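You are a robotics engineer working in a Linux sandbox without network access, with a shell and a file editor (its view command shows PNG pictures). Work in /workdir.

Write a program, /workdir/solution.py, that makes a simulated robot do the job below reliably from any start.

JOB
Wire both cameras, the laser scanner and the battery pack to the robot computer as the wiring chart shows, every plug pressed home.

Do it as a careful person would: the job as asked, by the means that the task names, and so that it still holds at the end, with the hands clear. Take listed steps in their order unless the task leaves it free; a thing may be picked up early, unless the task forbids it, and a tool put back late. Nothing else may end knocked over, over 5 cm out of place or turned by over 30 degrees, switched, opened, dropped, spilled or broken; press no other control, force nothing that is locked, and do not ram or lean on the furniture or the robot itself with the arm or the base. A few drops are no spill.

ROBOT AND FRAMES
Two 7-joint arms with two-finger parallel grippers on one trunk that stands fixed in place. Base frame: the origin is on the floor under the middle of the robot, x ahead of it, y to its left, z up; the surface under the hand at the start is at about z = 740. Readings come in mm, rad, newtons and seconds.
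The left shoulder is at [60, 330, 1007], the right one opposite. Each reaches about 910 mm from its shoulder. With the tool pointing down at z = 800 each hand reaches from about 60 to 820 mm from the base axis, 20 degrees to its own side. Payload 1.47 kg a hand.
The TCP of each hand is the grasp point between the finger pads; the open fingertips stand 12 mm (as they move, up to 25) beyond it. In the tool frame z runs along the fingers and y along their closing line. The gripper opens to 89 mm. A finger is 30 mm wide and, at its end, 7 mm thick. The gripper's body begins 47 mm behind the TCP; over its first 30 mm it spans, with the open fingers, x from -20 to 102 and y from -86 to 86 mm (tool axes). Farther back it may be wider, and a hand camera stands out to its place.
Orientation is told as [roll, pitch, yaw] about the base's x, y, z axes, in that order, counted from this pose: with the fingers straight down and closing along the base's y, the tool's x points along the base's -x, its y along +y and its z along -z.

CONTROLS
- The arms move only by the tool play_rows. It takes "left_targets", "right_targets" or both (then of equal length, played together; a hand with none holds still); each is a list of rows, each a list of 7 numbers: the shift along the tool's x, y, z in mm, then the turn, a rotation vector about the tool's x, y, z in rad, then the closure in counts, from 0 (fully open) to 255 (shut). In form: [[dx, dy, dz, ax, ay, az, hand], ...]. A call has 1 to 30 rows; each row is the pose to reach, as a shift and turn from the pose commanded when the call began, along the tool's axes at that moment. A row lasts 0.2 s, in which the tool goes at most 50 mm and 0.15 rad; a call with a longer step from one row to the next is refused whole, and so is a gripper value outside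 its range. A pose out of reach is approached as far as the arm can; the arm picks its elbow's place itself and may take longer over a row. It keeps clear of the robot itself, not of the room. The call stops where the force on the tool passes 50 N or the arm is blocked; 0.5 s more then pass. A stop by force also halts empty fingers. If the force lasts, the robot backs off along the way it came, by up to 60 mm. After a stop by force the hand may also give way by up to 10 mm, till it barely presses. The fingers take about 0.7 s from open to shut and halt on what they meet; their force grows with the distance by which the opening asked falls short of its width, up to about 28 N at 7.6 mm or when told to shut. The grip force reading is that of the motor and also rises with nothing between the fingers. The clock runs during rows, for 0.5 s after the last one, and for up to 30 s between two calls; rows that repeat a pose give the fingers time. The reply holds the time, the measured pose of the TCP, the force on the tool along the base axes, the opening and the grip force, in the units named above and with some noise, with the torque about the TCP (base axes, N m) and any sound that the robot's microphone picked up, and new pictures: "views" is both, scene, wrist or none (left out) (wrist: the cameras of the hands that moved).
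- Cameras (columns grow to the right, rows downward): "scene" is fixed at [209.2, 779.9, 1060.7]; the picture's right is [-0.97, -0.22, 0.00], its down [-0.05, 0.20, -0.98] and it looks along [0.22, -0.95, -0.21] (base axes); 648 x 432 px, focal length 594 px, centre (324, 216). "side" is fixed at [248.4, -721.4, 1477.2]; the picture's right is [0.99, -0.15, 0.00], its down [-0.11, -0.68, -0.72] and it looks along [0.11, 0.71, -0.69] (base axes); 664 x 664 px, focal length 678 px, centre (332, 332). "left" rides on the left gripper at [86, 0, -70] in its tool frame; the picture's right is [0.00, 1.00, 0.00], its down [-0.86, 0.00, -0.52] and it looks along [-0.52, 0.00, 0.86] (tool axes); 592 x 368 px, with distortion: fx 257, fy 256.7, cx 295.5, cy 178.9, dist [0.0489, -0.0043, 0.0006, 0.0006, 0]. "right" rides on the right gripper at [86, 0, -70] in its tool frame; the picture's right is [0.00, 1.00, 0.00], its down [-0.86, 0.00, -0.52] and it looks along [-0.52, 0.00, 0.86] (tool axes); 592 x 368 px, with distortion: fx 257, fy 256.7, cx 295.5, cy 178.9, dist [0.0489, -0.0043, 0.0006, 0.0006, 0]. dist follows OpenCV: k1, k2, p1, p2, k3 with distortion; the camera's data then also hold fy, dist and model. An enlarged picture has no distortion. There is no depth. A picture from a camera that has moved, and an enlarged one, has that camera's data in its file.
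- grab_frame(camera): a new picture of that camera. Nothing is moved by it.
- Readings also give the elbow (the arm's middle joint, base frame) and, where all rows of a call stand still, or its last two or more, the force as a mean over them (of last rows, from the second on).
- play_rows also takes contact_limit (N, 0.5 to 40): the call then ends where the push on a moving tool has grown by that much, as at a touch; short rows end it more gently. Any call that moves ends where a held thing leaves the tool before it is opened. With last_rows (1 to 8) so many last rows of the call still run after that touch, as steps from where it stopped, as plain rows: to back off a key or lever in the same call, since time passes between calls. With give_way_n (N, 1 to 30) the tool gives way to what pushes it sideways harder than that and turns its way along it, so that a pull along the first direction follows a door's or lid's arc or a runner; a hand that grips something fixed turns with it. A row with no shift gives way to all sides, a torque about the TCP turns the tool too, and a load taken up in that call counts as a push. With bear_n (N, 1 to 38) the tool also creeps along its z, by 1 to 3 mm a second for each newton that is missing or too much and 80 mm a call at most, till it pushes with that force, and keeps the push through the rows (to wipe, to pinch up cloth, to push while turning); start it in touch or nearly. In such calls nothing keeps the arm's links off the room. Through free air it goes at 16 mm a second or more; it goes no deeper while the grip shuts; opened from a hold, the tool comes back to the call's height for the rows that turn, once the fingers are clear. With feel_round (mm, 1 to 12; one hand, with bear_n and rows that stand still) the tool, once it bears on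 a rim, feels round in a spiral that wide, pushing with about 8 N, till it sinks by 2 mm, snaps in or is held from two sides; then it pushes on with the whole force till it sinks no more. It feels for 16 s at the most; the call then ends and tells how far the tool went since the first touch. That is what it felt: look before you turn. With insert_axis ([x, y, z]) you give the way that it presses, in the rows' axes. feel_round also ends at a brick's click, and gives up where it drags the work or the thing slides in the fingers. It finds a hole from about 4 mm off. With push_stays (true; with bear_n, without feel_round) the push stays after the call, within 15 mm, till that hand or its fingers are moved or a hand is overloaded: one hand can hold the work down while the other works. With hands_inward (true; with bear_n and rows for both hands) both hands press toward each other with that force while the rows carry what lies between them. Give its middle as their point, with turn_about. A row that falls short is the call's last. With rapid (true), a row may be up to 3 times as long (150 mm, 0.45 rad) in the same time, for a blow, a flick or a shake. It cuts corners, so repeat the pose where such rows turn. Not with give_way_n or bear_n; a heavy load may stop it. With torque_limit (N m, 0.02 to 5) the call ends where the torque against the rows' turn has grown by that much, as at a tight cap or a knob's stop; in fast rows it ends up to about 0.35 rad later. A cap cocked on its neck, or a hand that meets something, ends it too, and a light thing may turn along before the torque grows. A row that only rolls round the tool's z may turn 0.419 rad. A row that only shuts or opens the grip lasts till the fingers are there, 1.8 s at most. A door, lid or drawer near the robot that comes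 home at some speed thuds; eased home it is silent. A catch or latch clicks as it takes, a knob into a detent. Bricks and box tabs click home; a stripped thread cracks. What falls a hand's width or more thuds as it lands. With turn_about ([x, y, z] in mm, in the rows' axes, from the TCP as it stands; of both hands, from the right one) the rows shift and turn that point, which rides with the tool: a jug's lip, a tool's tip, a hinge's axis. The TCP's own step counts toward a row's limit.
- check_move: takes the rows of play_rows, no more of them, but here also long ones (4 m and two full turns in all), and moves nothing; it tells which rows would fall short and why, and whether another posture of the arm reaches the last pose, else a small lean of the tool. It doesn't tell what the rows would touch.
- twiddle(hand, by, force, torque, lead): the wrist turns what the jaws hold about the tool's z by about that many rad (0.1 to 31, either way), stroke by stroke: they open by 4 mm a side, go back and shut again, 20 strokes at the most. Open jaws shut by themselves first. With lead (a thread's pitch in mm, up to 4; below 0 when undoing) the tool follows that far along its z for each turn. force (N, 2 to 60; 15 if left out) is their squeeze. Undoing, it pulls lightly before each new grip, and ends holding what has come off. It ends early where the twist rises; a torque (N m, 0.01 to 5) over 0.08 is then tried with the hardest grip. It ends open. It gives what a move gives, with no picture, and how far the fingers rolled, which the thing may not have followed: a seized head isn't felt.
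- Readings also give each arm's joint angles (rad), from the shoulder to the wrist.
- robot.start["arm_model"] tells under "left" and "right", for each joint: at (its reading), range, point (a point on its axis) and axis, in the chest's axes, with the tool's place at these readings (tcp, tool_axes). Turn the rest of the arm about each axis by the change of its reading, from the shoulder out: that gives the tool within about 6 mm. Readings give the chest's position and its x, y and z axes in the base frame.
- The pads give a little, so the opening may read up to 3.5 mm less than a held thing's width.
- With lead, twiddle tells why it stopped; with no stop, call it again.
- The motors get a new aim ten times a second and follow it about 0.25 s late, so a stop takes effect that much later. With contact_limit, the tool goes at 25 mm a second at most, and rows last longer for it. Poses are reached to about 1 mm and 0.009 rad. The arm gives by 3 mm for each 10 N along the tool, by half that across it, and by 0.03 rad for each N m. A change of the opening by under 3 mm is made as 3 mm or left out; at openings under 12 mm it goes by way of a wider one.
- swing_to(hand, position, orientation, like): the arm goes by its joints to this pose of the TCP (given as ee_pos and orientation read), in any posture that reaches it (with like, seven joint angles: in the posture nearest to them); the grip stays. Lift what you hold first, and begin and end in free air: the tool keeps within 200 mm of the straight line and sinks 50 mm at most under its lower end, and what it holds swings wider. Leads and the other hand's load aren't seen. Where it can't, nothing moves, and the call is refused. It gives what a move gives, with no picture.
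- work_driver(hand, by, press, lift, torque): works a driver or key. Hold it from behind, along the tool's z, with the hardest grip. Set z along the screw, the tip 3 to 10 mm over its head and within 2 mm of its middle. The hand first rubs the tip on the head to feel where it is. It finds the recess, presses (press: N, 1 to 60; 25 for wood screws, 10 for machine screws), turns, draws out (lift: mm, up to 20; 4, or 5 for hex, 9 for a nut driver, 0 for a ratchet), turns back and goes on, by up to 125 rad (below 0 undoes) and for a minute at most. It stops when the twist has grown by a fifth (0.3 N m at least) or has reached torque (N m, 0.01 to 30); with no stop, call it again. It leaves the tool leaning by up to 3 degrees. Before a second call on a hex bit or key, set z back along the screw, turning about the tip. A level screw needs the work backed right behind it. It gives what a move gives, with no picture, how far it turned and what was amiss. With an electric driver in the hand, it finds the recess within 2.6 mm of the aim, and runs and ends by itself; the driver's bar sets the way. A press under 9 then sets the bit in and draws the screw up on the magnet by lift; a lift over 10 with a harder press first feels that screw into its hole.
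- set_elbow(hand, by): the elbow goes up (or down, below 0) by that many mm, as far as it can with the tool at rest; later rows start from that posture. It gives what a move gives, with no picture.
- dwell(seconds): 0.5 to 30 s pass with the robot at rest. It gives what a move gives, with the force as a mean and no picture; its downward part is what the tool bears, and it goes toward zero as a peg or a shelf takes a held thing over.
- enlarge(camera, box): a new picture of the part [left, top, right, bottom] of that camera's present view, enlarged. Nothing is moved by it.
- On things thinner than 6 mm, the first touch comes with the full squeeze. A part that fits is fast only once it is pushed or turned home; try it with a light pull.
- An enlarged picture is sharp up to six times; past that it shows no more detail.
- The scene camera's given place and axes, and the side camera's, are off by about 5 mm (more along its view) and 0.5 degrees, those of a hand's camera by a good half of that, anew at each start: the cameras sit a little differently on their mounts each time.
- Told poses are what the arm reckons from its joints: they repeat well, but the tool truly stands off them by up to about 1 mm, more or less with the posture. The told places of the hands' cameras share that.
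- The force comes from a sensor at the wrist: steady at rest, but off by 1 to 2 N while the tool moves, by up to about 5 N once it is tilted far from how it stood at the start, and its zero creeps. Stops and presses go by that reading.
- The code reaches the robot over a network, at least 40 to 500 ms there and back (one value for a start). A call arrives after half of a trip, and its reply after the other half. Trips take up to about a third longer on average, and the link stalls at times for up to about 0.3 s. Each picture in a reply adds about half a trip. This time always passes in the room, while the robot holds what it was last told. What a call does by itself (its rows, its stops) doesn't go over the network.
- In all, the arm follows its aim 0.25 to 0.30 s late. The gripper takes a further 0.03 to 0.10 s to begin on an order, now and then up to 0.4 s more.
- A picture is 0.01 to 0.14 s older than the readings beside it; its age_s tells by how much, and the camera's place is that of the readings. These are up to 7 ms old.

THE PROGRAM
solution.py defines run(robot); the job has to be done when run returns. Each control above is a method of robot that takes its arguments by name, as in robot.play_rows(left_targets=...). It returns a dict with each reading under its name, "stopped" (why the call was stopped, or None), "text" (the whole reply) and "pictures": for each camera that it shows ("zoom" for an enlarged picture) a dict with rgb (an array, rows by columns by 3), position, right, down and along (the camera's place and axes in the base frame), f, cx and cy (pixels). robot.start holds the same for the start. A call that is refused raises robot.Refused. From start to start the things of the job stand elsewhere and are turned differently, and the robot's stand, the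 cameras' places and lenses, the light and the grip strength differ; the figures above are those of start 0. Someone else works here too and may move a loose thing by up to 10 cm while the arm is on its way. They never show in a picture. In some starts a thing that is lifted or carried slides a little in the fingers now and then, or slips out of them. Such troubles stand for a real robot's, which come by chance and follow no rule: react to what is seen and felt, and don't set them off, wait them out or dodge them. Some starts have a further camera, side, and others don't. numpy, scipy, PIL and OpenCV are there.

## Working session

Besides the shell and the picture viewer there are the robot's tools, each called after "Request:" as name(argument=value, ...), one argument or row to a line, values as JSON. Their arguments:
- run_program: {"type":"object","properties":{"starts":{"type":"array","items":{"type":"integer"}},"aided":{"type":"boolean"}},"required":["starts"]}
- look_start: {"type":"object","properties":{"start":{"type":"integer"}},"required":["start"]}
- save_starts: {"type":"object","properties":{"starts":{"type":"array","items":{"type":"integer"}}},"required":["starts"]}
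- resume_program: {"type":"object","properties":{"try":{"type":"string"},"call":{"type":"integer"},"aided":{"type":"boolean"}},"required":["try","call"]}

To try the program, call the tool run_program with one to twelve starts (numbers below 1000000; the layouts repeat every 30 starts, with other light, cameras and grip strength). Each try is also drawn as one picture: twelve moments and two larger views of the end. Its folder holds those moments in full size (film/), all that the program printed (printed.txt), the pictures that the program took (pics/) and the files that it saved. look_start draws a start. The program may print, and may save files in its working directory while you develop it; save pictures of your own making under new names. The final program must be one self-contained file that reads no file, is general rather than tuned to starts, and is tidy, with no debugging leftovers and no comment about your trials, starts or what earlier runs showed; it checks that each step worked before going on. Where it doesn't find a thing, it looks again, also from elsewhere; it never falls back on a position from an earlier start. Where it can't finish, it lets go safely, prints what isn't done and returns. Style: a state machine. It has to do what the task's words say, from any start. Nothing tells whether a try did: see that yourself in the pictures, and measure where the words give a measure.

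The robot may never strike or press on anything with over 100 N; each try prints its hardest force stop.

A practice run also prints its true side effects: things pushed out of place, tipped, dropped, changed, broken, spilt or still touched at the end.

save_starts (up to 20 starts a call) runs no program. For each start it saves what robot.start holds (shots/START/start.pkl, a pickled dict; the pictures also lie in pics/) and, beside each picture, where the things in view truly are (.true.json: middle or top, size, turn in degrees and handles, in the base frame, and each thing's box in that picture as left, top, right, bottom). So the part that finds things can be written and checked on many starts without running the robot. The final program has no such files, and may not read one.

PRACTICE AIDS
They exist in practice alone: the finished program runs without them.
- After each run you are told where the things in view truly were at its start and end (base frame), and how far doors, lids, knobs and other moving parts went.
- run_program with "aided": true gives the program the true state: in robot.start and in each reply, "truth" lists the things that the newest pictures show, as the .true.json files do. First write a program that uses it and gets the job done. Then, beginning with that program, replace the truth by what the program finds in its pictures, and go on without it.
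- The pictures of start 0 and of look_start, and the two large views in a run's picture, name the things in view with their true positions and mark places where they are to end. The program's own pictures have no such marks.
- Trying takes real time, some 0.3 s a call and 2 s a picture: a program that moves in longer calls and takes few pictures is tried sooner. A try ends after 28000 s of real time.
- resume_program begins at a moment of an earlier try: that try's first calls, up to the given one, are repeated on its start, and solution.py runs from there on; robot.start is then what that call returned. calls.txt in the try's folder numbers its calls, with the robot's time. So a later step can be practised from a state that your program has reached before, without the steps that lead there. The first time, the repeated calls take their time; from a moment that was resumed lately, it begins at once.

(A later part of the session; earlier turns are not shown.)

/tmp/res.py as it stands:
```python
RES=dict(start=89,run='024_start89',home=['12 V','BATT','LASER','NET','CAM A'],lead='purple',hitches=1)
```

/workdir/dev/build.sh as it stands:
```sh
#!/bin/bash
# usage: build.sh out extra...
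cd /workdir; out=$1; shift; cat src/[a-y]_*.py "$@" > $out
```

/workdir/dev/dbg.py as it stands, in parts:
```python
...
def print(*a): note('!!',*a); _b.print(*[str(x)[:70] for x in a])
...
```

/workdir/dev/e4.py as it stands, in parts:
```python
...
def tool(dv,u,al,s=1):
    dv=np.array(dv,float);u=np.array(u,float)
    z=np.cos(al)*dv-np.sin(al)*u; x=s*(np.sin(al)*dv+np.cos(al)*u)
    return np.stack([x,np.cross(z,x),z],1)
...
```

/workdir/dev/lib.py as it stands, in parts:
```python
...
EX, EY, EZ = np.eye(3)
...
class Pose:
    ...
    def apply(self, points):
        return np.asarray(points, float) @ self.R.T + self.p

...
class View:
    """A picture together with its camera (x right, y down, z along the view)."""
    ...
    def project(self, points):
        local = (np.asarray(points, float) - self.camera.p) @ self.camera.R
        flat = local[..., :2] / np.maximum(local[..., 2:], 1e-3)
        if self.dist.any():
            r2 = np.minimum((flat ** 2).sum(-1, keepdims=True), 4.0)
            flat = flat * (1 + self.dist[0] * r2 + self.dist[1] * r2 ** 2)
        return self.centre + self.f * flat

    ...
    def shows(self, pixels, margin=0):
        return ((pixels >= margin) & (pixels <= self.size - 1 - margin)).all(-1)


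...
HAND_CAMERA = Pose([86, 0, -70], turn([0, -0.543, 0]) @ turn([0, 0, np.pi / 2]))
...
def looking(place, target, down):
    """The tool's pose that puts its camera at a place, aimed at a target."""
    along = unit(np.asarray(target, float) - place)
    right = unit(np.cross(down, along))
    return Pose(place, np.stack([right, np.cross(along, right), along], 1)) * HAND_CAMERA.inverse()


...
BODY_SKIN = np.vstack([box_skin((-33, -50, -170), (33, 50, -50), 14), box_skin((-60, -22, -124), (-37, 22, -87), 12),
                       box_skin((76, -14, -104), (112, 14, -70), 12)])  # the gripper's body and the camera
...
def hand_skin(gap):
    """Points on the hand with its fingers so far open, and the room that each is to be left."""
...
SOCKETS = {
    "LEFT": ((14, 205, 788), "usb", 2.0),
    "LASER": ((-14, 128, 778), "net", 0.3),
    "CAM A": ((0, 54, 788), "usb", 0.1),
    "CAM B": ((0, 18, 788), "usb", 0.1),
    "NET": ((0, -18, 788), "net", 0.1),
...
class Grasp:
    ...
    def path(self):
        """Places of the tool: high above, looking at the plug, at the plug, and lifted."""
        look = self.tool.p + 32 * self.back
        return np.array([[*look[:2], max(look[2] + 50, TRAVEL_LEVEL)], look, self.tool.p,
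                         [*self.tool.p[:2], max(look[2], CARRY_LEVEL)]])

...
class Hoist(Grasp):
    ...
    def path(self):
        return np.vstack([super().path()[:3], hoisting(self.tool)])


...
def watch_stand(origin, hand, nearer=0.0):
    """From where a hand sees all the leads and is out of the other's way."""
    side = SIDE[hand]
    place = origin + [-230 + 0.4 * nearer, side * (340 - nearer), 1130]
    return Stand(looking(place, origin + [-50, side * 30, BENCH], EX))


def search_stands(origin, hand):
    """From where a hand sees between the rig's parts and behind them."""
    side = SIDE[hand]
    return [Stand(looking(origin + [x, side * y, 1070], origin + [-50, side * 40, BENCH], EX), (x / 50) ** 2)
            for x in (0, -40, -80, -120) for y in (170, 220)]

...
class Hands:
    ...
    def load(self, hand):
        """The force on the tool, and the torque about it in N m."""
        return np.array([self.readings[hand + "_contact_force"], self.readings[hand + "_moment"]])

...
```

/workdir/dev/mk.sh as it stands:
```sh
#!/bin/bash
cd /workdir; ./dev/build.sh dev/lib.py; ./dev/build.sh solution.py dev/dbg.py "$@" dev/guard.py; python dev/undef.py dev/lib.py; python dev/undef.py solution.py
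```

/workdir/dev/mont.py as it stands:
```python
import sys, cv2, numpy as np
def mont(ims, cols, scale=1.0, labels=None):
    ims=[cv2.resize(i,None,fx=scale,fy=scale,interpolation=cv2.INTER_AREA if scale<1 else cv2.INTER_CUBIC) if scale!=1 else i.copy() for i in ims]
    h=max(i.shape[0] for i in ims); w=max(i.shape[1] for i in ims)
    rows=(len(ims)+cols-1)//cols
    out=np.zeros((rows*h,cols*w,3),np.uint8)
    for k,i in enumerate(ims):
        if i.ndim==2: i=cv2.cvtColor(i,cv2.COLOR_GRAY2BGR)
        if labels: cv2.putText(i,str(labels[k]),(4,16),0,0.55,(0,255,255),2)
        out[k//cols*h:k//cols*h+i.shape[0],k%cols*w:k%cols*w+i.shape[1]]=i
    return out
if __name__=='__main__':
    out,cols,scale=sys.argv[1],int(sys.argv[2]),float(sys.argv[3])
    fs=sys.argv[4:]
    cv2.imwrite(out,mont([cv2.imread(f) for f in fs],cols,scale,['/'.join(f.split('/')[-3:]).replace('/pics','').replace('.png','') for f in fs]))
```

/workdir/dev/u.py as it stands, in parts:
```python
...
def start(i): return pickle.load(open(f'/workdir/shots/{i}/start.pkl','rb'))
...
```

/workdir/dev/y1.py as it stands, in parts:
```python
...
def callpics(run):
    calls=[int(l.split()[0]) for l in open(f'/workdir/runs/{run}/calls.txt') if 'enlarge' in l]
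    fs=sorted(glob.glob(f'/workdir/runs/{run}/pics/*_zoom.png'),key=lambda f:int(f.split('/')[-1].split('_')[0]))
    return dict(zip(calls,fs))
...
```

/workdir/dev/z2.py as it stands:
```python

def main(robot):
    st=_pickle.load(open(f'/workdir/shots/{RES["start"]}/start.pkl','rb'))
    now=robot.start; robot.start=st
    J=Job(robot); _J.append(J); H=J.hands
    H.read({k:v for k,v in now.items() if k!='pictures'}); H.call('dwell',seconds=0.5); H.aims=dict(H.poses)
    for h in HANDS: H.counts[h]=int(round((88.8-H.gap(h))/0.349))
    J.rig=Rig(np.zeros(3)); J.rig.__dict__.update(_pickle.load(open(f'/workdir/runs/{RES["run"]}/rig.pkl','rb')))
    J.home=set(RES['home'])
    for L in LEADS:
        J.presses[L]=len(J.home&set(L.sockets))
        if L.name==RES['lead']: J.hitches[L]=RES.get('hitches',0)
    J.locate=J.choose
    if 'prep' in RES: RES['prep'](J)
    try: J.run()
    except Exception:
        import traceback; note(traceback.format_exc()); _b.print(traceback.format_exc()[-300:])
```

```bash
cd /workdir && awk '{printf "%s:%d:%s ", $1, $2, substr($4,1,1)}' runs/039_start148/calls.txt | fold -w 220 | head -n 16; ls runs/039_start148/pics/*.png | sed 's/.*\///; s/_zoom.png//' | tr '\n' ' '
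```

```text
1:2:p 2:4:s 3:5:p 4:7:s 5:7:e 6:8:d 7:8:e 8:10:s 9:12:s 10:13:s 11:15:s 12:16:d 13:16:e 14:16:e 15:18:s 16:19:s 17:21:s 18:22:s 19:24:s 20:26:s 21:27:s 22:28:d 23:28:e 24:29:e 25:31:s 26:32:s 27:34:s 28:34:e 29:35:d 30:3
5:e 31:35:e 32:35:e 33:36:e 34:36:e 35:36:e 36:36:e 37:42:p 38:44:s 39:46:s 40:47:s 41:49:p 42:49:e 43:51:p 44:53:p 45:54:p 46:57:p 47:57:e 48:58:s 49:60:s 50:62:s 51:63:s 52:65:p 53:65:e 54:66:p 55:66:e 56:67:p 57:69:p 
58:70:p 59:71:p 60:73:p 61:74:p 62:75:p 63:76:p 64:78:p 65:79:p 66:80:p 67:81:p 68:84:p 69:86:s 70:87:s 71:89:s 72:90:s 73:90:e 74:92:d 75:92:e 76:92:e 77:92:e 78:96:p 79:98:s 80:99:s 81:101:p 82:101:e 83:103:p 84:105:p 
85:106:p 86:108:p 87:108:e 88:110:s 89:111:s 90:113:p 91:113:e 92:114:p 93:114:e 94:115:p 95:116:p 96:118:p 97:119:p 98:120:p 99:122:p 100:123:p 101:124:p 102:125:p 103:126:p 104:127:p 105:130:p 106:132:s 107:134:s 108:1
35:s 109:135:e 110:137:d 111:137:e 112:137:e 113:137:e 114:137:e 115:138:e 116:138:e 117:138:e 118:141:p 119:142:s 120:144:s 121:145:s 122:147:p 123:147:e 124:149:p 125:151:p 126:152:p 127:154:p 128:154:e 129:157:s 130:1
58:s 131:159:p 132:160:e 133:161:p 134:161:e 135:162:p 136:163:p 137:165:p 138:166:p 139:167:p 140:169:p 141:170:p 142:171:p 143:172:p 144:173:p 145:175:p 146:176:p 147:177:p 148:180:p 149:182:s 150:183:s 151:184:s 152:1
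86:d 153:186:e 154:186:e 155:186:e 156:186:e 157:189:s 158:191:s 159:192:s 160:194:s 161:195:d 162:195:e 163:195:e 164:196:e 165:196:e 166:198:s 167:199:s 168:201:s 169:203:s 170:207:s 171:209:p 172:211:p 173:213:p 174:2
14:p 175:219:p 176:221:s 177:222:p 178:224:p 179:225:p 180:227:p 181:230:s 182:231:s 183:232:d 184:232:e 185:232:e 186:233:e 187:233:e 188:235:p 189:237:s 190:238:s 191:240:s 192:242:s 193:244:p 194:244:e 195:245:p 196:2
47:p 197:249:p 198:251:p 199:251:e 200:253:s 201:254:s 202:256:s 203:257:p 204:258:e 205:259:p 206:259:e 207:260:p 208:261:p 209:263:p 210:264:p 211:265:p 212:266:p 213:268:p 214:269:p 215:270:p 216:271:p 217:273:p 218:2
74:p 219:275:p 220:276:p 221:279:p 222:281:s 223:282:s 224:284:s 225:285:s 226:285:e 227:286:d 228:286:e 229:287:e 230:287:e 231:287:e 232:287:e 233:290:p 234:292:s 235:293:s 236:296:s 237:297:s 238:299:p 239:299:e 240:3
01:p 241:303:p 242:304:p 243:306:p 244:306:e 245:308:s 246:310:s 247:311:s 248:313:s 249:314:p 250:314:e 251:315:p 252:316:e 253:317:p 254:318:p 255:320:p 256:321:p 257:322:p 258:323:p 259:325:p 260:326:p 261:327:p 262:3
28:p 263:329:p 264:330:p 265:333:p 266:335:s 267:337:s 268:338:s 269:340:s 270:340:e 271:341:d 272:341:e 273:342:e 274:342:e 275:344:p 276:346:s 277:347:s 278:349:p 279:349:e 280:351:p 281:352:p 282:354:p 283:356:p 284:3
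56:e 285:358:s 286:359:s 287:361:s 288:362:p 289:362:e 290:363:p 291:363:e 292:365:p 293:366:p 294:368:p 295:369:p 296:370:p 297:371:p 298:372:p 299:374:p 300:375:p 301:376:p 302:377:p 303:380:p 304:382:s 305:383:s 306:3
84:d 307:385:e 308:385:e 309:385:e 310:385:e 311:385:e 312:386:e 313:390:p 314:392:s 315:394:s 316:396:s 317:398:p 318:399:e 319:400:p 320:402:p 321:403:p 322:405:p 323:405:e 324:407:s 325:409:s 326:410:s 327:412:p 328:4
12:e 329:413:p 330:413:e 331:414:p 332:415:p 333:417:p 334:418:p 335:419:p 336:421:p 337:422:p 338:423:p 339:424:p 340:425:p 341:427:p 342:428:p 343:429:p 344:432:p 345:433:s 346:435:s 347:436:s 348:438:s 349:438:e 350:4
39:d 351:439:e 352:440:e 353:440:e 354:442:p 355:444:s 356:446:s 357:447:s 358:449:p 359:449:e 360:451:p 361:453:p 362:454:p 363:457:p 364:457:e 365:459:s 366:460:s 367:462:s 368:463:p 369:464:e 370:465:p 371:465:e 372:4
000_left.png 000_right.png 000_scene.png 000_side.png 006 008 015 016 027 028 033 035 036 037 038 040 041 042 050 056 064 066 088 091 092 093 099 105 110 112 131 133 134 135 136 137 138 139 146 152 157 159 180 181 182 183 190 191 192 193 215 216 217 219 226 232 237 240 261 263 264 265 266 268 275 281 287 289 309 311 312 313 318 324 329 331 348 349 350 351 352 353 360 365 370 372 392 395 396 397 403 408 414 416 435 437 438 439 440 441 442 443 444 445 446 447 448 449 450 451 452 453 459 460 461 462 463 464 465 466 467 468 469 470 471 472 473 474 475 476 482 483 484 485 491 497 520 521 522 523 528 535 559 560 561 562 567 573 596 597 598 599 605 612 633 634 635 636 642 648 671 672 673 674 679 685 708 709 710 711 716 722 744 745 746 747 748 749 750 751 752 753 754 755 756 757 758 759 
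```

View /workdir/runs/039_start148/film.png

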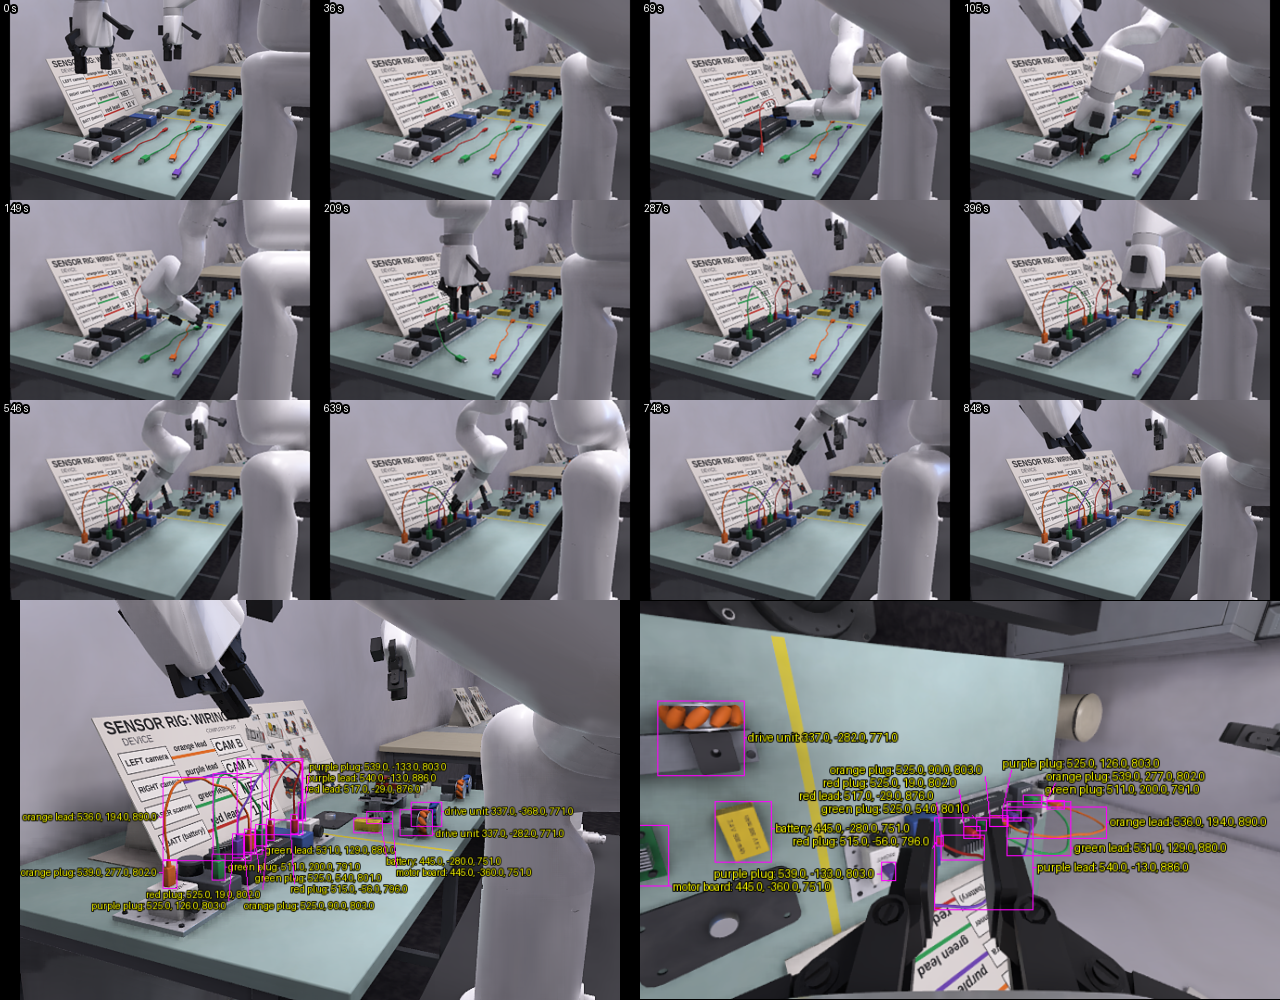

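```bash
cd /workdir && P=runs/039_start138/pics; python dev/mont.py /tmp/m.png 2 0.9 $(for n in 468 481 490 492; do echo $P/${n}_zoom.png; done); cat $P/481_zoom.json; echo; cat $P/468_zoom.json; echo; ls dev; P=runs/039_start148/pics; python dev/mont.py /tmp/m2.png 4 0.45 $(for n in 439 440 441 442 460 461 462 463 484 485 491 497; do echo $P/${n}_zoom.png; done)
```

```text
{"position": [284.4, 135.6, 1031.5], "right": [0.0436, 0.9989, -0.0134], "down": [0.2506, 0.0021, 0.9681], "along": [0.9671, -0.0455, -0.2503], "f": 691.6, "cx": 294.9, "cy": 51.9, "age_s": 0.032}
{"position": [301.4, 155.2, 796.1], "right": [0.0388, 0.9992, 0.0035], "down": [0.2231, -0.012, 0.9747], "along": [0.9741, -0.037, -0.2233], "f": 810.0, "cx": 293.0, "cy": 25.4, "age_s": 0.025}
base0.py
build.sh
c1.py
c2.py
c3.py
charts.png
cur_dev.py
dbg.py
e1.py
e2.py
e3.py
e4.py
e5.py
ed.py
edge.py
f1.py
guard.py
h1.py
h2.py
k1.py
kin.py
lib.py
mk.sh
mont.py
o1.py
o10.py
o11.py
o2.py
o3.py
o4.py
o5.py
o6.py
o7.py
o8.py
o9.py
out
p1.py
p2.py
p3.py
q1.py
r1.py
r2.py
r3.py
r3b.py
res.sh
s1.py
s2.py
s3.py
s4.py
seg.sh
show.sh
sk.py
sk2.py
src_009
src_012
src_013
src_015
src_018
src_023
src_034
st.py
st2.py
t1.py
t2.py
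t3.py
t4.py
t5.py
tw.py
tw2.py
u.py
undef.py
v1.py
w1.py
w2.py
w3.py
w4.py
x1.py
x2.py
y1.py
y2.py
z1.py
z2.py
z3.py
```

View /tmp/m.png

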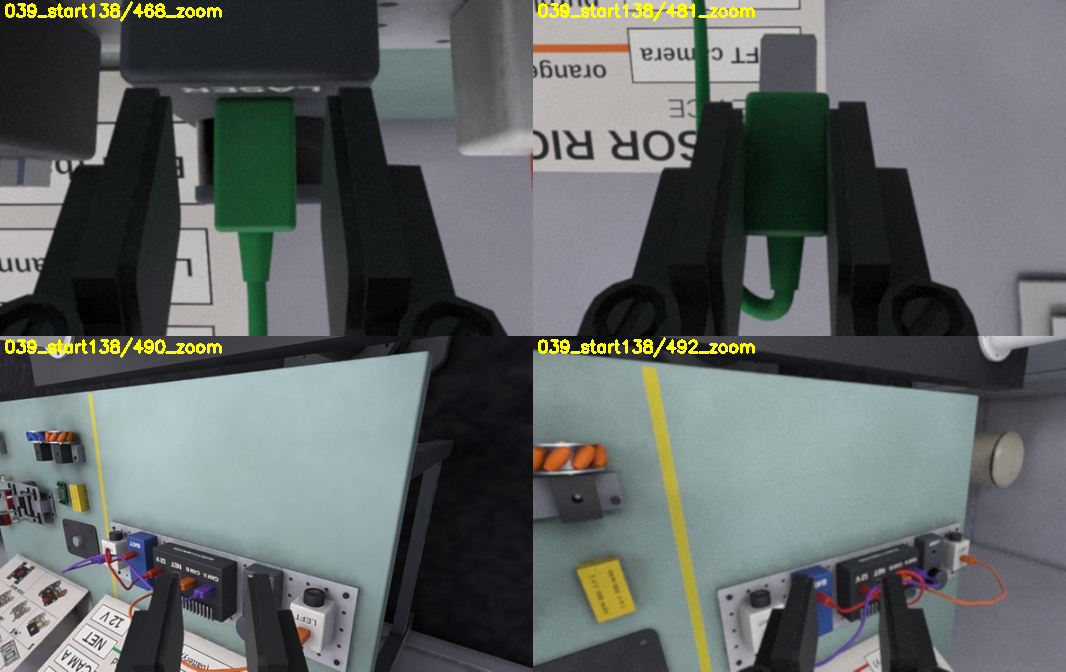

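View /tmp/m2.png

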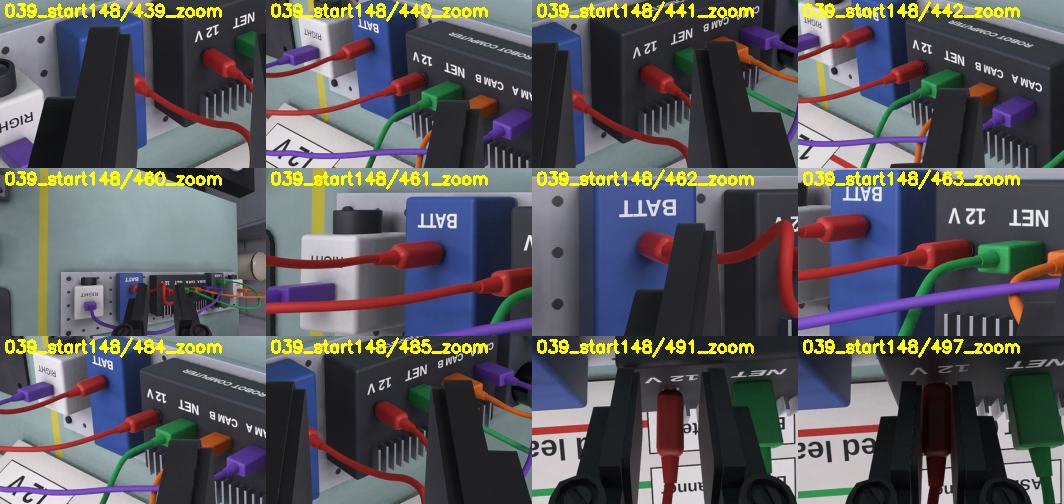

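View /workdir/runs/039_start141/film.png

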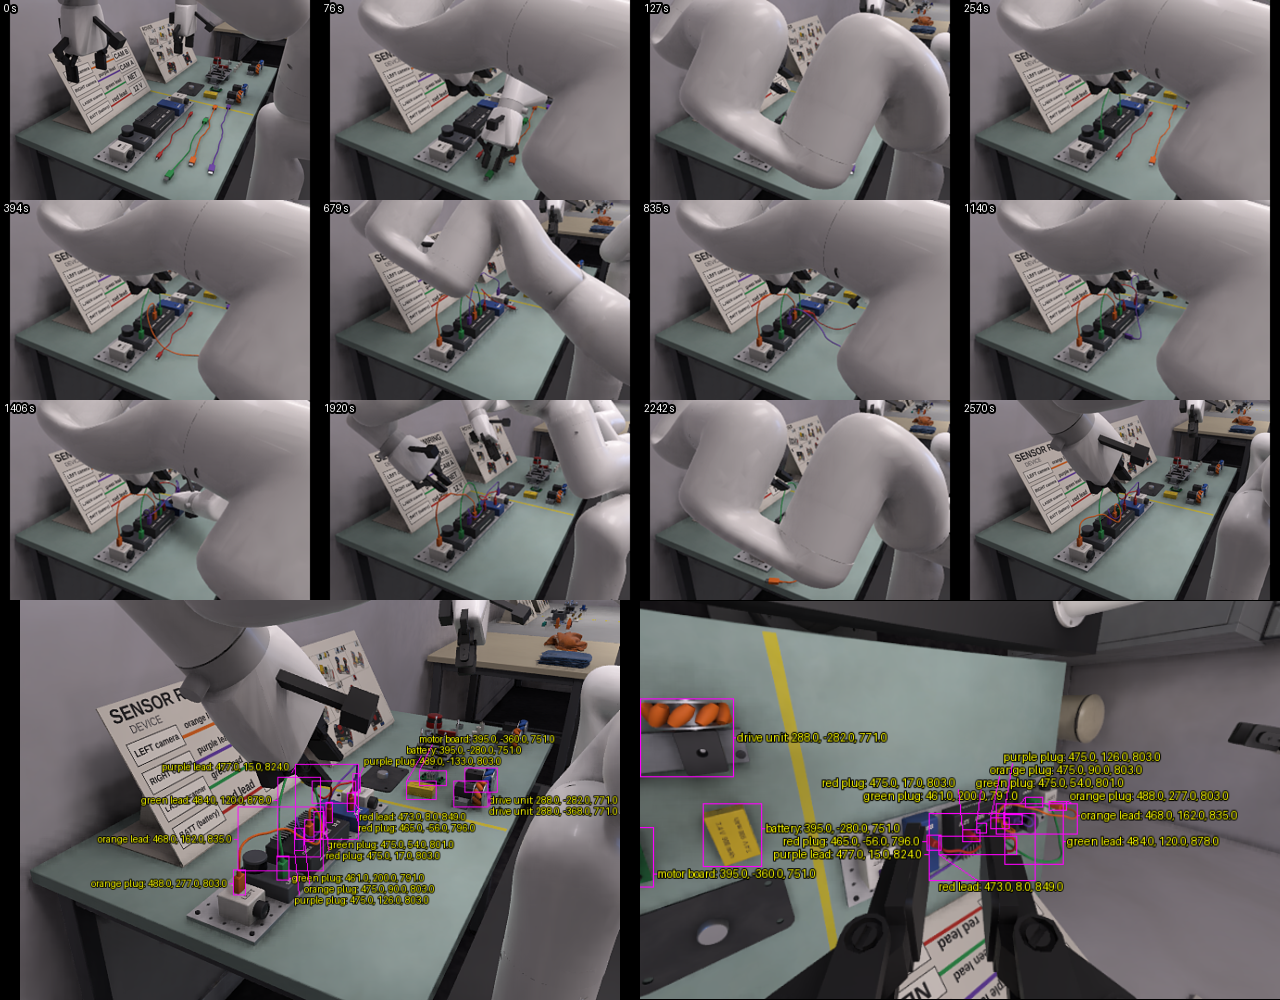

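```bash
cd /workdir && cat > /tmp/insp.py <<'E'
import re,glob,numpy as np
rows=[]
for f in sorted(glob.glob('runs/03[5-8]_start*/log.txt')):
    L=[l for l in open(f) if not l.startswith('    #')]
    blocks=[];cur=[]
    for l in L:
        if l.startswith('  standing'): cur.append(l)
        elif l.startswith('INSPECT'): blocks.append((cur,l)); cur=[]
        elif 'TASK' in l: cur=[]
    for cur,l in blocks:
        zs=[]
        for c in cur:
            m=re.match(r'\s+standing (\w+) (None|\[[^]]*\]) (\[[^]]*\])',c)
            v=None if m[2]=='None' else np.array(m[2][1:-1].split(),float)
            zs.append(f"{m[1][0]}{'--' if v is None else '%.1f'%v[2]}")
            if v is not None: rows.append((m[1],*v))
        print(f[5:17],l.count("'")//2,' '.join(zs))
for n in ('red','green','orange','purple'):
    a=np.array([r[1:] for r in rows if r[0]==n]); print(n,len(a),a.mean(0).round(2),a.std(0).round(2),np.percentile(a[:,2],[1,5,50,95,99,100]).round(1))
E
python /tmp/insp.py; cat dev/res.sh; cat dev/guard.py; cat dev/r3b.py | head -40
```

```text
035_start125 8 r0.1 r-0.3 g-0.2 g-0.3 o0.4 o-0.2 p-0.6 p-0.4
035_start155 8 r0.7 r0.9 g0.5 g0.7 o0.4 o0.4 p0.7 p0.1
035_start185 8 r0.4 r-- g-0.2 g-0.6 o-1.0 o-0.3 p0.1 p-0.3 r0.5 r0.6 g0.1 g-0.9 o-1.3 o-0.2 p0.3 p-0.6
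036_start100 8 r1.1 r0.9 g0.6 g0.9 o0.9 o0.7 p0.8 p0.6
036_start101 8 r0.2 r0.4 g-0.1 g0.3 o0.7 o0.2 p0.2 p-0.5
036_start102 8 r-0.2 r-0.3 g-0.5 g-0.7 o-0.5 o-- p-0.6 p-0.5 r2.4 r0.3 g-0.8 g0.8 o0.7 o-0.5 p1.2
036_start103 8 r0.6 r0.4 g-0.4 g-0.2 o-0.6 o-0.2 p0.2 p-0.3
036_start104 8 r0.6 r0.7 g0.5 o0.5 o0.4 p0.3 p0.4 r0.1 g0.4 g0.2 o0.6 o0.0 p0.3 p-0.1
036_start105 8 r-0.7 r-0.6 g-1.1 g-0.9 o-1.0 o-1.0 p-1.1 p-0.9
036_start106 8 r1.2 r1.2 g0.8 g1.0 o0.9 o1.1 p0.7 p0.9
036_start107 8 r-0.7 r-0.6 g-0.9 g-0.6 o-0.8 o-0.6 p-0.7 p-1.5
036_start108 8 r0.5 r0.5 g0.0 g0.2 o0.3 o0.3 p0.2 p0.2
036_start109 8 r-0.0 g-0.3 g-0.7 o-0.5 o-0.9 p-0.5 p0.1 r0.8 r0.4 g-0.0 g-0.9 o-0.2 o-1.2 p-0.6 p0.8
036_start110 8 r0.8 r0.8 g0.9 g0.4 o1.2 o0.5 p0.7 p0.2
036_start111 8 r0.2 r0.3 g-0.2 g-0.3 o-0.4 o-0.3 p-0.3 p0.1
037_start112 8 r0.6 r1.1 g-0.1 g0.4 o-0.2 o0.3 p0.2 p0.6
037_start113 8 r-0.1 r-0.4 g-0.5 o-0.6 o-0.5 p-0.5 p-0.8 r1.0 r-0.4 g0.3 g0.3 o0.3 o0.4 p0.3 p-0.4
037_start114 8 r-0.3 r-0.1 g-1.3 g-0.7 o-0.9 o-1.4 p-0.5 p-0.9
037_start115 8 r0.4 r0.2 g0.0 g-0.1 o0.1 o0.1 p-0.0 p-0.6
037_start116 8 r0.3 r-- g-0.1 g-0.2 o0.1 o-0.0 p-0.3 p-0.1 r0.7 r-0.2 g-0.1 o0.2 p-0.4
037_start117 8 r0.2 r0.3 g-0.1 g-0.0 o-0.0 o-0.0 p-0.3 p-0.0
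037_start118 8 r0.9 r0.6 g0.7 g0.6 o0.5 o1.1 p0.6 p0.3
037_start119 8 r0.0 g0.4 o0.6 o-0.1 p0.1 p-0.8 r-0.8 r-0.2 g-0.8 g-0.5 o-0.4 o-0.6 p-0.6 p-1.3
037_start120 8 r1.2 r1.4 g0.8 g0.7 o0.5 o0.8 p0.9 p0.9
037_start121 8 r1.2 r1.2 g0.7 g0.6 o0.7 o0.7 p0.6 p1.0
037_start122 2 r0.2 r-- g-- r-0.2 r0.5
037_start122 8 r0.7 r0.9 g0.4 g0.5 o0.3 o0.3 p0.4 p0.3
037_start123 8 r0.5 r0.0 g-- o-1.0 o-0.4 p0.2 p-0.4 r-- r0.7 g-0.5 g-1.1 o-1.2 o-0.6 p-1.3 p-1.1
038_start124 8 r0.6 r0.5 g0.3 g0.4 o0.1 o0.5 p0.1 p0.0
038_start126 8 r0.1 r-0.1 g-0.1 g-0.4 o-0.4 o-0.3 p-0.4 p-0.2
038_start127 8 r0.6 r0.7 g0.5 g0.5 o0.5 o0.6 p-- p0.5 r-- r0.5 g0.0 g0.2 o0.1 o-0.1 p0.1 p-0.1
038_start128 8 r-0.2 r-0.0 g0.2 g-0.5 o0.0 o-- p-0.3 p-0.8 r-0.3 r-0.6 g0.8 o0.8 o-0.2 p-0.2 p-1.5
038_start129 7 r0.4 r0.1 g-0.3 g-0.2 o-0.2 o-0.5 p-1.8 p1.0 r-0.0 r-0.3 g-0.6 o-0.7 p-0.2 p--
038_start129 8 r0.3 r-0.0 g-0.1 g-0.2 o-0.2 o-0.4 p-0.7 p-0.2
038_start130 8 r0.9 r0.8 g0.4 g0.5 o0.4 o0.4 p0.4 p0.5
038_start131 8 r0.3 r0.5 g0.7 g0.3 o0.6 o0.8 p0.6 p-0.4
038_start132 8 r1.5 r1.3 g0.5 g0.7 o0.6 o-- p1.4 p0.6 r0.5 r0.9 g-0.6 o-0.7 p1.1 p-0.5
038_start133 8 r-0.8 r-0.9 g-1.3 g-1.2 o-1.3 o-1.5 p-1.2 p-1.4
038_start134 8 r0.8 r0.4 g0.0 g0.2 o0.2 o0.1 p0.1 p0.1
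038_start135 8 r1.8 r2.1 g1.3 g1.4 o1.2 o1.2 p1.3 p1.9
038_start136 8 r0.6 r0.5 g-0.2 g-0.0 o-0.3 o-0.0 p0.3 p-0.1
red 100 [-0.45  0.11  0.4 ] [0.5  0.47 0.61] [-0.8 -0.6  0.4  1.3  2.1  2.4]
green 95 [-0.36 -0.2   0.01] [0.49 0.52 0.59] [-1.3 -1.   0.   0.8  1.3  1.4]
orange 98 [-0.5  -0.26 -0.01] [0.55 0.58 0.64] [-1.4 -1.2  0.   0.9  1.2  1.2]
purple 100 [-0.44 -0.   -0.04] [0.53 0.65 0.69] [-1.5 -1.3  0.   1.   1.4  1.9]
#!/bin/bash
# res.sh 'dict(...)'
cd /workdir; echo "RES=$1" > /tmp/res.py; ./dev/mk.sh dev/z2.py /tmp/res.py


# ---------------------------------------------------------------- DEV GUARD
import time as _time, pickle as _pickle
class OutOfBudget(BaseException):
    pass
class Guard:
    def __init__(s, robot, calls=400, secs=900):
        s._r=robot; s._n=0; s._calls=calls; s._secs=secs; s._t=_time.time(); s.start=robot.start; s.Refused=robot.Refused; s.spent={}
    def __getattr__(s,name):
        f=getattr(s._r,name)
        def call(**kw):
            s._n+=1
            if s._n>s._calls or _time.time()-s._t>s._secs: raise OutOfBudget()
            t=_time.time()
            try: return f(**kw)
            finally:
                e=s.spent.setdefault(name,[0,0]); e[0]+=1; e[1]=round(e[1]+_time.time()-t,1)
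        return call
def run(robot):
    g=Guard(robot,*BUDGET)

    try: main(g)
    except OutOfBudget: print('OUT OF BUDGET')
    note('real',round(_time.time()-g._t),'cpu',round(_time.process_time()),g.spent)
from r2 import *
import os
groups=[]
for d in sorted(glob.glob('../runs/01[34]_start*')):
    g=None
    for f in sorted(glob.glob(d+'/k*')):
        if 'close' in f: g=[]; groups.append(g)
        elif 'held' in f and g is not None:
            K=load(f); K['f']=f; L=K['lead']; P=K['pose']; c=P.p+P.R[:,0]*(L.depth-10)/2
            T=[np.array(t['centre']) for t in K['truth'] or [] if t['name']==L.name+' plug']
            if T:
                K['true']=min(T,key=lambda t:np.linalg.norm(t-c))
                if np.linalg.norm(K['true']-c)<6: g.append(K)
rob=lambda r:np.append(r[:3]/(1+r[:3]@r[:3]/K2)**PW,r[3:])
def fh(view,lead,start,prior,tool,gap,sa,st,sr=0.035):
    closing=tool.R[:,1]; stays=staying(prior,[sa,1.2,st],[0.3,sr,0.035])
    def holds(pose): return np.array([(pose.p-tool.p)@closing/0.4,pose.R[:,0]@closing/0.02,(span(lead,pose.R,closing)-gap)/0.5,*rob(stays(pose))])
    return fit_plug([view],lead,start,holds=holds)
np.set_printoptions(precision=2)
for name,chain,sa,st,sr,K2,PW in (('A',0,1.0,.6,.035,1,.3),('B',0,1.0,.5,.035,2,.35),('C',0,.8,.5,.035,1,.35),('D',0,1.2,.6,.035,2,.3)):
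    R={}
    for g in groups:
        if not g: continue
        h0=h=g[0]['tool'].inverse()*g[0]['before']
        if abs(h0.R[1,1])<.7 and not g[0]['lead'].keyless: continue
        for n,K in enumerate(g[:2]):
            L=K['lead']; T=K['tool']; P,sh=fh(K['views'][0],L,T*h,T*(h if chain else h0),T,K['gap'],sa,st,sr); h=T.inverse()*P
            e=(K['true']-P.p-P.R[:,0]*(L.depth-10)/2)@T.R; ax=h.R[:,0]; th=np.cross(ax,EY); th*=np.sign(th@(np.array([86,0,-70])-h.p))
            if n==1: R.setdefault((int(np.sign(ax[0])),L.keyless),[]).append([e@ax,e@th,e[1],sh[0]])
    print(name,*[f"\n   {k} n{len(v)} mean{np.mean(v,0)} sd{np.std(v,0)[:3]} max{np.abs(v).max(0)[:3]}" for k,v in sorted(R.items())])
```

```bash
cd /workdir && sed -n 50,225p src/f_plug.py
```

```text
LEADS = (
    Lead("red", "12 V", "BATT", 245, (356, 13), (1, -1, 0), (27.5, 11.6, 11.6), 3.8, (10, 5.5, 5.5)),
    Lead("green", "NET", "LASER", 285, (135, 22), (0, 1, -1), (28, 17, 12), 1.6, (13, 12, 8)),
    Lead("orange", "CAM B", "LEFT", 325, (23, 13), (1, 0, -1), (28, 17, 10), 1.6, (9, 12, 4.5)),
    Lead("purple", "CAM A", "RIGHT", 365, (264, 20), (0, -1, 1), (28, 17, 10), 1.6, (9, 12, 4.5)),
)
THICK = 4.2  # more than a cord's or a boot's radius, less than a plug's
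NUDGES = np.diag([0.1, 0.1, 0.1, 0.005, 0.005, 0.005])


def hull(view, points):
    """The points that make the outline of a convex part, in order, and their pixels."""
    pixels = view.project(points)
    order = cv2.convexHull(pixels.astype(np.float32), returnPoints=False)[:, 0]
    return points[order], pixels[order]


def within(polygon, pixels, margin):
    edges = np.roll(polygon, -1, 0) - polygon
    normals = unit(edges[:, ::-1] * [1, -1] + 1e-12)
    return (((pixels[:, None] - polygon) * normals).sum(2) < margin).all(1)


def outline(view, lead, pose):
    """Points along the free outline of a plug's coloured parts, and their normals in the picture."""
    body, boot, tip, stub = (hull(view, pose.apply(part)) for part in (lead.body, lead.boot, lead.tip, lead.stub))
    from_ahead = (view.camera.p - pose.p) @ pose.R[:, 0] > lead.half[0]
    scale = view.scale(pose.p)
    points, normals = [], []
    for (corners, pixels), covers in ((body, [boot, stub] + [tip] * int(from_ahead)), (boot, [body, stub])):
        edges = np.roll(pixels, -1, 0) - pixels
        run = np.concatenate([[0], np.cumsum(np.linalg.norm(edges, axis=1))])
        stations = np.arange(0, run[-1], scale)
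        k = np.searchsorted(run, stations, "right") - 1
        share = ((stations - run[k]) / (run[k + 1] - run[k]))[:, None]
        at = pixels[k] + share * edges[k]
        free = view.shows(at, 3)
        for cover in [part[1] for part in covers] + view.covers:
            free &= ~within(cover, at, 0.4 * scale)
        points.append((corners[k] + share * (np.roll(corners, -1, 0) - corners)[k])[free])
        normals.append(unit(edges[k][:, ::-1] * [1, -1])[free])
    return np.vstack(points), np.vstack(normals)


def edge_offsets(view, lead, points, normals, reach):
    """How far outward, in mm, the colour's edge lies from each outline point; nan where none is."""
    mask, tint = lead.layers(view)
    scale = view.scale(points.mean(0))
    steps = np.arange(-int(2 * reach * scale) - 8, int(2 * reach * scale) + 9) / 2
    pixels = view.project(points)[:, None] + steps[:, None] * normals[:, None]
    inside, level = sample(mask, pixels), sample(tint, pixels)
    fall = level[:, 4:-8] - level[:, 8:-4]
    ends = (inside[:, :-12] > 0.5) & (inside[:, 12:] < 0.5)
    steps = steps[6:-6]
    crest = np.zeros(fall.shape, bool)
    crest[:, 1:-1] = (fall[:, 1:-1] >= fall[:, :-2]) & (fall[:, 1:-1] > fall[:, 2:])
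    merit = np.where(ends & crest, fall / (1 + (steps / (reach * scale)) ** 2), 0)
    rows, k = np.arange(len(points)), np.clip(merit.argmax(1), 1, len(steps) - 2)
    a, b, c = fall[rows, k - 1], fall[rows, k], fall[rows, k + 1]
    found = steps[k] + 0.25 * (a - c) / np.minimum(a - 2 * b + c, -1e-6)
    return np.where(merit.max(1) > 2, found / scale, np.nan)


def even_share(weight, doubt):
    """How much of an even offset all round the outline is to be put down to blur and shade."""
    total = weight @ weight + 1e-9
    return (1 - 1 / np.sqrt(1 + total * doubt ** 2)) / total


def edge_rows(view, lead, pose, reach):
    """How well a plug's outline meets the colour's edges, from 0 to 1, and weighted equations for a better fit.

    Their columns stand for a nudge of the plug, a shift across the picture, and the edge's offset.
    """
    points, normals = outline(view, lead, pose) if view.scale(pose.p) > 0 else ([], [])
    if len(points) < 8:
        return 0.0, np.zeros((0, 9))
    offsets = edge_offsets(view, lead, points, normals, reach)
    scale, found = view.scale(pose.p), np.isfinite(offsets)
    doubt = np.hypot(0.8 / scale, 0.1)
    points, normals, offsets = points[found], normals[found], offsets[found]
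    moved = np.array([view.project((pose.nudged(nudge) * pose.inverse()).apply(points)) for nudge in NUDGES])
    slopes = ((moved - view.project(points)) * normals).sum(2).T / scale / NUDGES.diagonal()
    weight = 0.35 / doubt / np.hypot(1, offsets / max(reach / 3, doubt)) ** 1.5
    rows = np.column_stack([slopes, normals, offsets]) * weight[:, None]
    rows -= np.outer(weight, weight @ rows) * even_share(weight, doubt)
    return np.exp(-0.5 * (offsets / (doubt + 0.15)) ** 2).sum() / len(found), rows


def fit_plug(views, lead, pose, reaches=(5, 4, 3, 2, 1.5, 1, 1), holds=None):
    """Move a plug's pose till its outline meets the colour's edges in all views.

    Two cameras may disagree a little.  holds(pose) may give further misses, each in units of its own
    doubt.  Returns the pose and, for each view, the share of the outline that has an edge on it.
    """
    count = len(views)
    shares, shifts, firmness = np.zeros(count), np.zeros((count, 2)), 1.5 if count > 1 else 100
    for reach in reaches:
        system = [np.column_stack([np.diag([0.3, 0.3, 0.3, 4, 4, 4] + 2 * count * [firmness]),
                                   np.append(np.zeros(6), -firmness * shifts)])]
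        for n, view in enumerate(views):
            shares[n], rows = edge_rows(view, lead, pose.shifted(view.camera.R[:, :2] @ shifts[n]), reach)
            system.append(np.column_stack([rows[:, :6], np.kron(np.eye(count)[[n]], rows[:, 6:8]), rows[:, 8]]))
        if holds:
            miss = holds(pose)
            slopes = np.array([holds(pose.nudged(nudge)) - miss for nudge in NUDGES]).T / NUDGES.diagonal()
            system.append(np.column_stack([slopes, np.zeros((len(miss), 2 * count)), -miss]))
        system = np.vstack(system)
        step = np.linalg.lstsq(system[:, :-1], system[:, -1], rcond=None)[0]
        pose, shifts = pose.nudged(step), shifts + step[6:].reshape(count, 2)
    return pose, shares


def rolled(pose, angle):
    return pose.nudged(np.array([0, 0, 0, angle, 0, 0]))


def pointing(way):
    """The orientation of a plug that points that way and lies as flat as it can."""
    across = unit(np.cross(EZ, way) + [0, 1e-6, 0])
    return np.stack([way, across, np.cross(way, across)], 1)


def unrolled(lead, plug):
    """The pose of a plug, with a round one taken to lie flat unless it stands."""
    return Pose(plug.p, pointing(plug.R[:, 0])) if lead.keyless and abs(plug.R[2, 0]) < 0.8 else plug


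def lying(lead):
    """A hold for fit_plug that keeps a plug down on the bench."""
    return lambda pose: np.array([(pose.apply(lead.body)[:, 2].min() - BENCH) / 1.5, pose.R[2, 0] / 0.2])


def staying(plug, place_doubts, turn_doubts):
    """A hold for fit_plug that keeps a plug near a pose; the doubts are along and about its own axes."""
    back = plug.inverse()
    return lambda pose: np.concatenate([back.apply(pose.p) / place_doubts, turn_vector(back.R @ pose.R) / turn_doubts])


def laid_flat(lead, plug):
    """The plug's pose laid exactly on the bench, or None if it does not lie on its broad side there."""
    tipped = abs(plug.R[2, 1]) > 0.2 and not (lead.keyless and abs(plug.R[2, 2]) < 0.2)
    if tipped or abs(plug.R[2, 0]) > 0.08 or plug.p[2] > BENCH + lead.half[2] + 2.5:
        return None
    return Pose([*plug.p[:2], BENCH + lead.half[2]], pointing(unit(plug.R[:, 0] * [1, 1, 0])))


def space_grid(low, high, step):
    return np.stack(np.meshgrid(*(np.arange(a, b + 1, step) for a, b in zip(low, high))), -1).reshape(-1, 3)


def girth_map(view, lead):
    """For each pixel: its distance from the edge of the lead's colour."""
    return cv2.distanceTransform(np.uint8(lead.layers(view)[0]), cv2.DIST_L2, 5)


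def girths(views, maps, points):
    """For each view: half the width, in mm, of the colour where the points appear."""
    return np.array([sample(m, view.project(points)) / view.scale(points) for view, m in zip(views, maps)])


def thick_spots(views, lead, origin, known):
    """Places where the lead's colour is thicker than its cord, apart from known ones."""
    maps = [girth_map(view, lead) for view in views]

    def erase(place):
        for view, girth in zip(views, maps):
            cv2.circle(girth, tuple(int(v) for v in view.project(place)), int(21 * view.scale(place)), 0, -1)

    for place in known:
        erase(place)
    spots = []
    in_space = space_grid(origin + [-340, -305, BENCH + 5], origin + [80, 290, BENCH + 110], 4)
    on_bench = space_grid(origin + [-340, -305, BENCH + 6], origin + [-45, 290, BENCH + 6], 2)
    for grid, agreed in ((in_space, np.min), (on_bench, np.max)):
        grid = grid[agreed(girths(views, maps, grid), 0) > THICK]
```

```bash
cd /workdir && cp -r src dev/src_039 && ./dev/build.sh dev/lib.py && ls shots | head -3; cat dev/z2.py; cat > /tmp/vis.py <<'E'
import sys,pickle; sys.path.insert(0,'/workdir/dev')
from lib import *
S=pickle.load(open('/workdir/shots/0/start.pkl','rb'))
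lens=View(S['pictures']['left']); O=np.zeros(3)
def hidden(tool,gap):
    lens.camera=tool*HAND_CAMERA
    sk=hand_skin(gap)[0][:-len(BODY_SKIN)]-[0,0,12.6*(gap>80)]
    px=lens.project(tool.apply(sk)); out=[]
    for n,(p,_,_) in SOCKETS.items():
        q=lens.project(np.array(p)+np.array([[0,y,z] for y in(-9,9) for z in (0,15,35)]))
        d=np.linalg.norm(q[:,None]-px,axis=2).min()
        out.append(f"{n}:{d:.0f}{'' if lens.shows(q,5).all() else 'X'}")
    return ' '.join(out)
for gap in (16,88):
    print('watch',gap,hidden(watch_stand(O,'left').tool,gap))
    for s in search_stands(O,'left')[::3]: print('search',gap,hidden(s.tool,gap))
    for pl,tg in (((-230,190,1040),(40,30,790)),((-200,170,1000),(50,30,790)),((-150,290,1020),(50,40,790)),((-230,340,1130),(40,30,790))):
        t=looking(np.array(pl,float),tg,EX); print(pl,gap,t.p.round(),t.R[:,2].round(2),hidden(t,gap))
E
python /tmp/vis.py
```

```text
0
1
10

def main(robot):
    st=_pickle.load(open(f'/workdir/shots/{RES["start"]}/start.pkl','rb'))
    now=robot.start; robot.start=st
    J=Job(robot); _J.append(J); H=J.hands
    H.read({k:v for k,v in now.items() if k!='pictures'}); H.call('dwell',seconds=0.5); H.aims=dict(H.poses)
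    for h in HANDS: H.counts[h]=int(round((88.8-H.gap(h))/0.349))
    J.rig=Rig(np.zeros(3)); J.rig.__dict__.update(_pickle.load(open(f'/workdir/runs/{RES["run"]}/rig.pkl','rb')))
    J.home=set(RES['home'])
    for L in LEADS:
        J.presses[L]=len(J.home&set(L.sockets))
        if L.name==RES['lead']: J.hitches[L]=RES.get('hitches',0)
    J.locate=J.choose
    if 'prep' in RES: RES['prep'](J)
    try: J.run()
    except Exception:
        import traceback; note(traceback.format_exc()); _b.print(traceback.format_exc()[-300:])
watch 16 LEFT:0 LASER:1 CAM A:0 CAM B:2 NET:2 12 V:10 BATT:34 RIGHT:49
search 16 LEFT:75 LASER:15 CAM A:2 CAM B:2 NET:15 12 V:24 BATT:62 RIGHT:101
search 16 LEFT:49 LASER:2 CAM A:1 CAM B:2 NET:13 12 V:21 BATT:51 RIGHT:79
search 16 LEFT:42 LASER:2 CAM A:0 CAM B:1 NET:7 12 V:20 BATT:60 RIGHT:95
(-230, 190, 1040) 16 [-132.  162.  996.] [ 0.19 -0.53 -0.83] LEFT:49 LASER:28 CAM A:25 CAM B:35 NET:43 12 V:56 BATT:92 RIGHT:108
(-200, 170, 1000) 16 [-100.  143.  960.] [ 0.24 -0.54 -0.81] LEFT:66 LASER:36 CAM A:29 CAM B:41 NET:52 12 V:69 BATT:110 RIGHT:128
(-150, 290, 1020) 16 [-65. 238. 972.] [-0.01 -0.74 -0.68] LEFT:29 LASER:38 CAM A:44 CAM B:52 NET:60 12 V:69 BATT:92 RIGHT:96
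(-230, 340, 1130) 16 [-145.  292. 1077.] [-0.01 -0.67 -0.74] LEFT:24 LASER:27 CAM A:33 CAM B:38 NET:44 12 V:49 BATT:68 RIGHT:73
watch 88 LEFT:18 LASER:62 CAM A:75 CAM B:63 NET:52 12 V:43 BATT:39 RIGHT:30
search 88 LEFT:5 LASER:35 CAM A:73 CAM B:44 NET:19 12 V:8 BATT:15 RIGHT:29
search 88 LEFT:1 LASER:41 CAM A:65 CAM B:43 NET:22 12 V:8 BATT:18 RIGHT:12
search 88 LEFT:1 LASER:31 CAM A:69 CAM B:44 NET:21 12 V:2 BATT:15 RIGHT:27
(-230, 190, 1040) 88 [-132.  162.  996.] [ 0.19 -0.53 -0.83] LEFT:2 LASER:47 CAM A:96 CAM B:92 NET:84 12 V:81 BATT:93 RIGHT:92
(-200, 170, 1000) 88 [-100.  143.  960.] [ 0.24 -0.54 -0.81] LEFT:2 LASER:40 CAM A:97 CAM B:93 NET:87 12 V:87 BATT:107 RIGHT:107
(-150, 290, 1020) 88 [-65. 238. 972.] [-0.01 -0.74 -0.68] LEFT:3 LASER:73 CAM A:105 CAM B:99 NET:97 12 V:96 BATT:106 RIGHT:100
(-230, 340, 1130) 88 [-145.  292. 1077.] [-0.01 -0.67 -0.74] LEFT:22 LASER:71 CAM A:101 CAM B:98 NET:92 12 V:88 BATT:91 RIGHT:83
```

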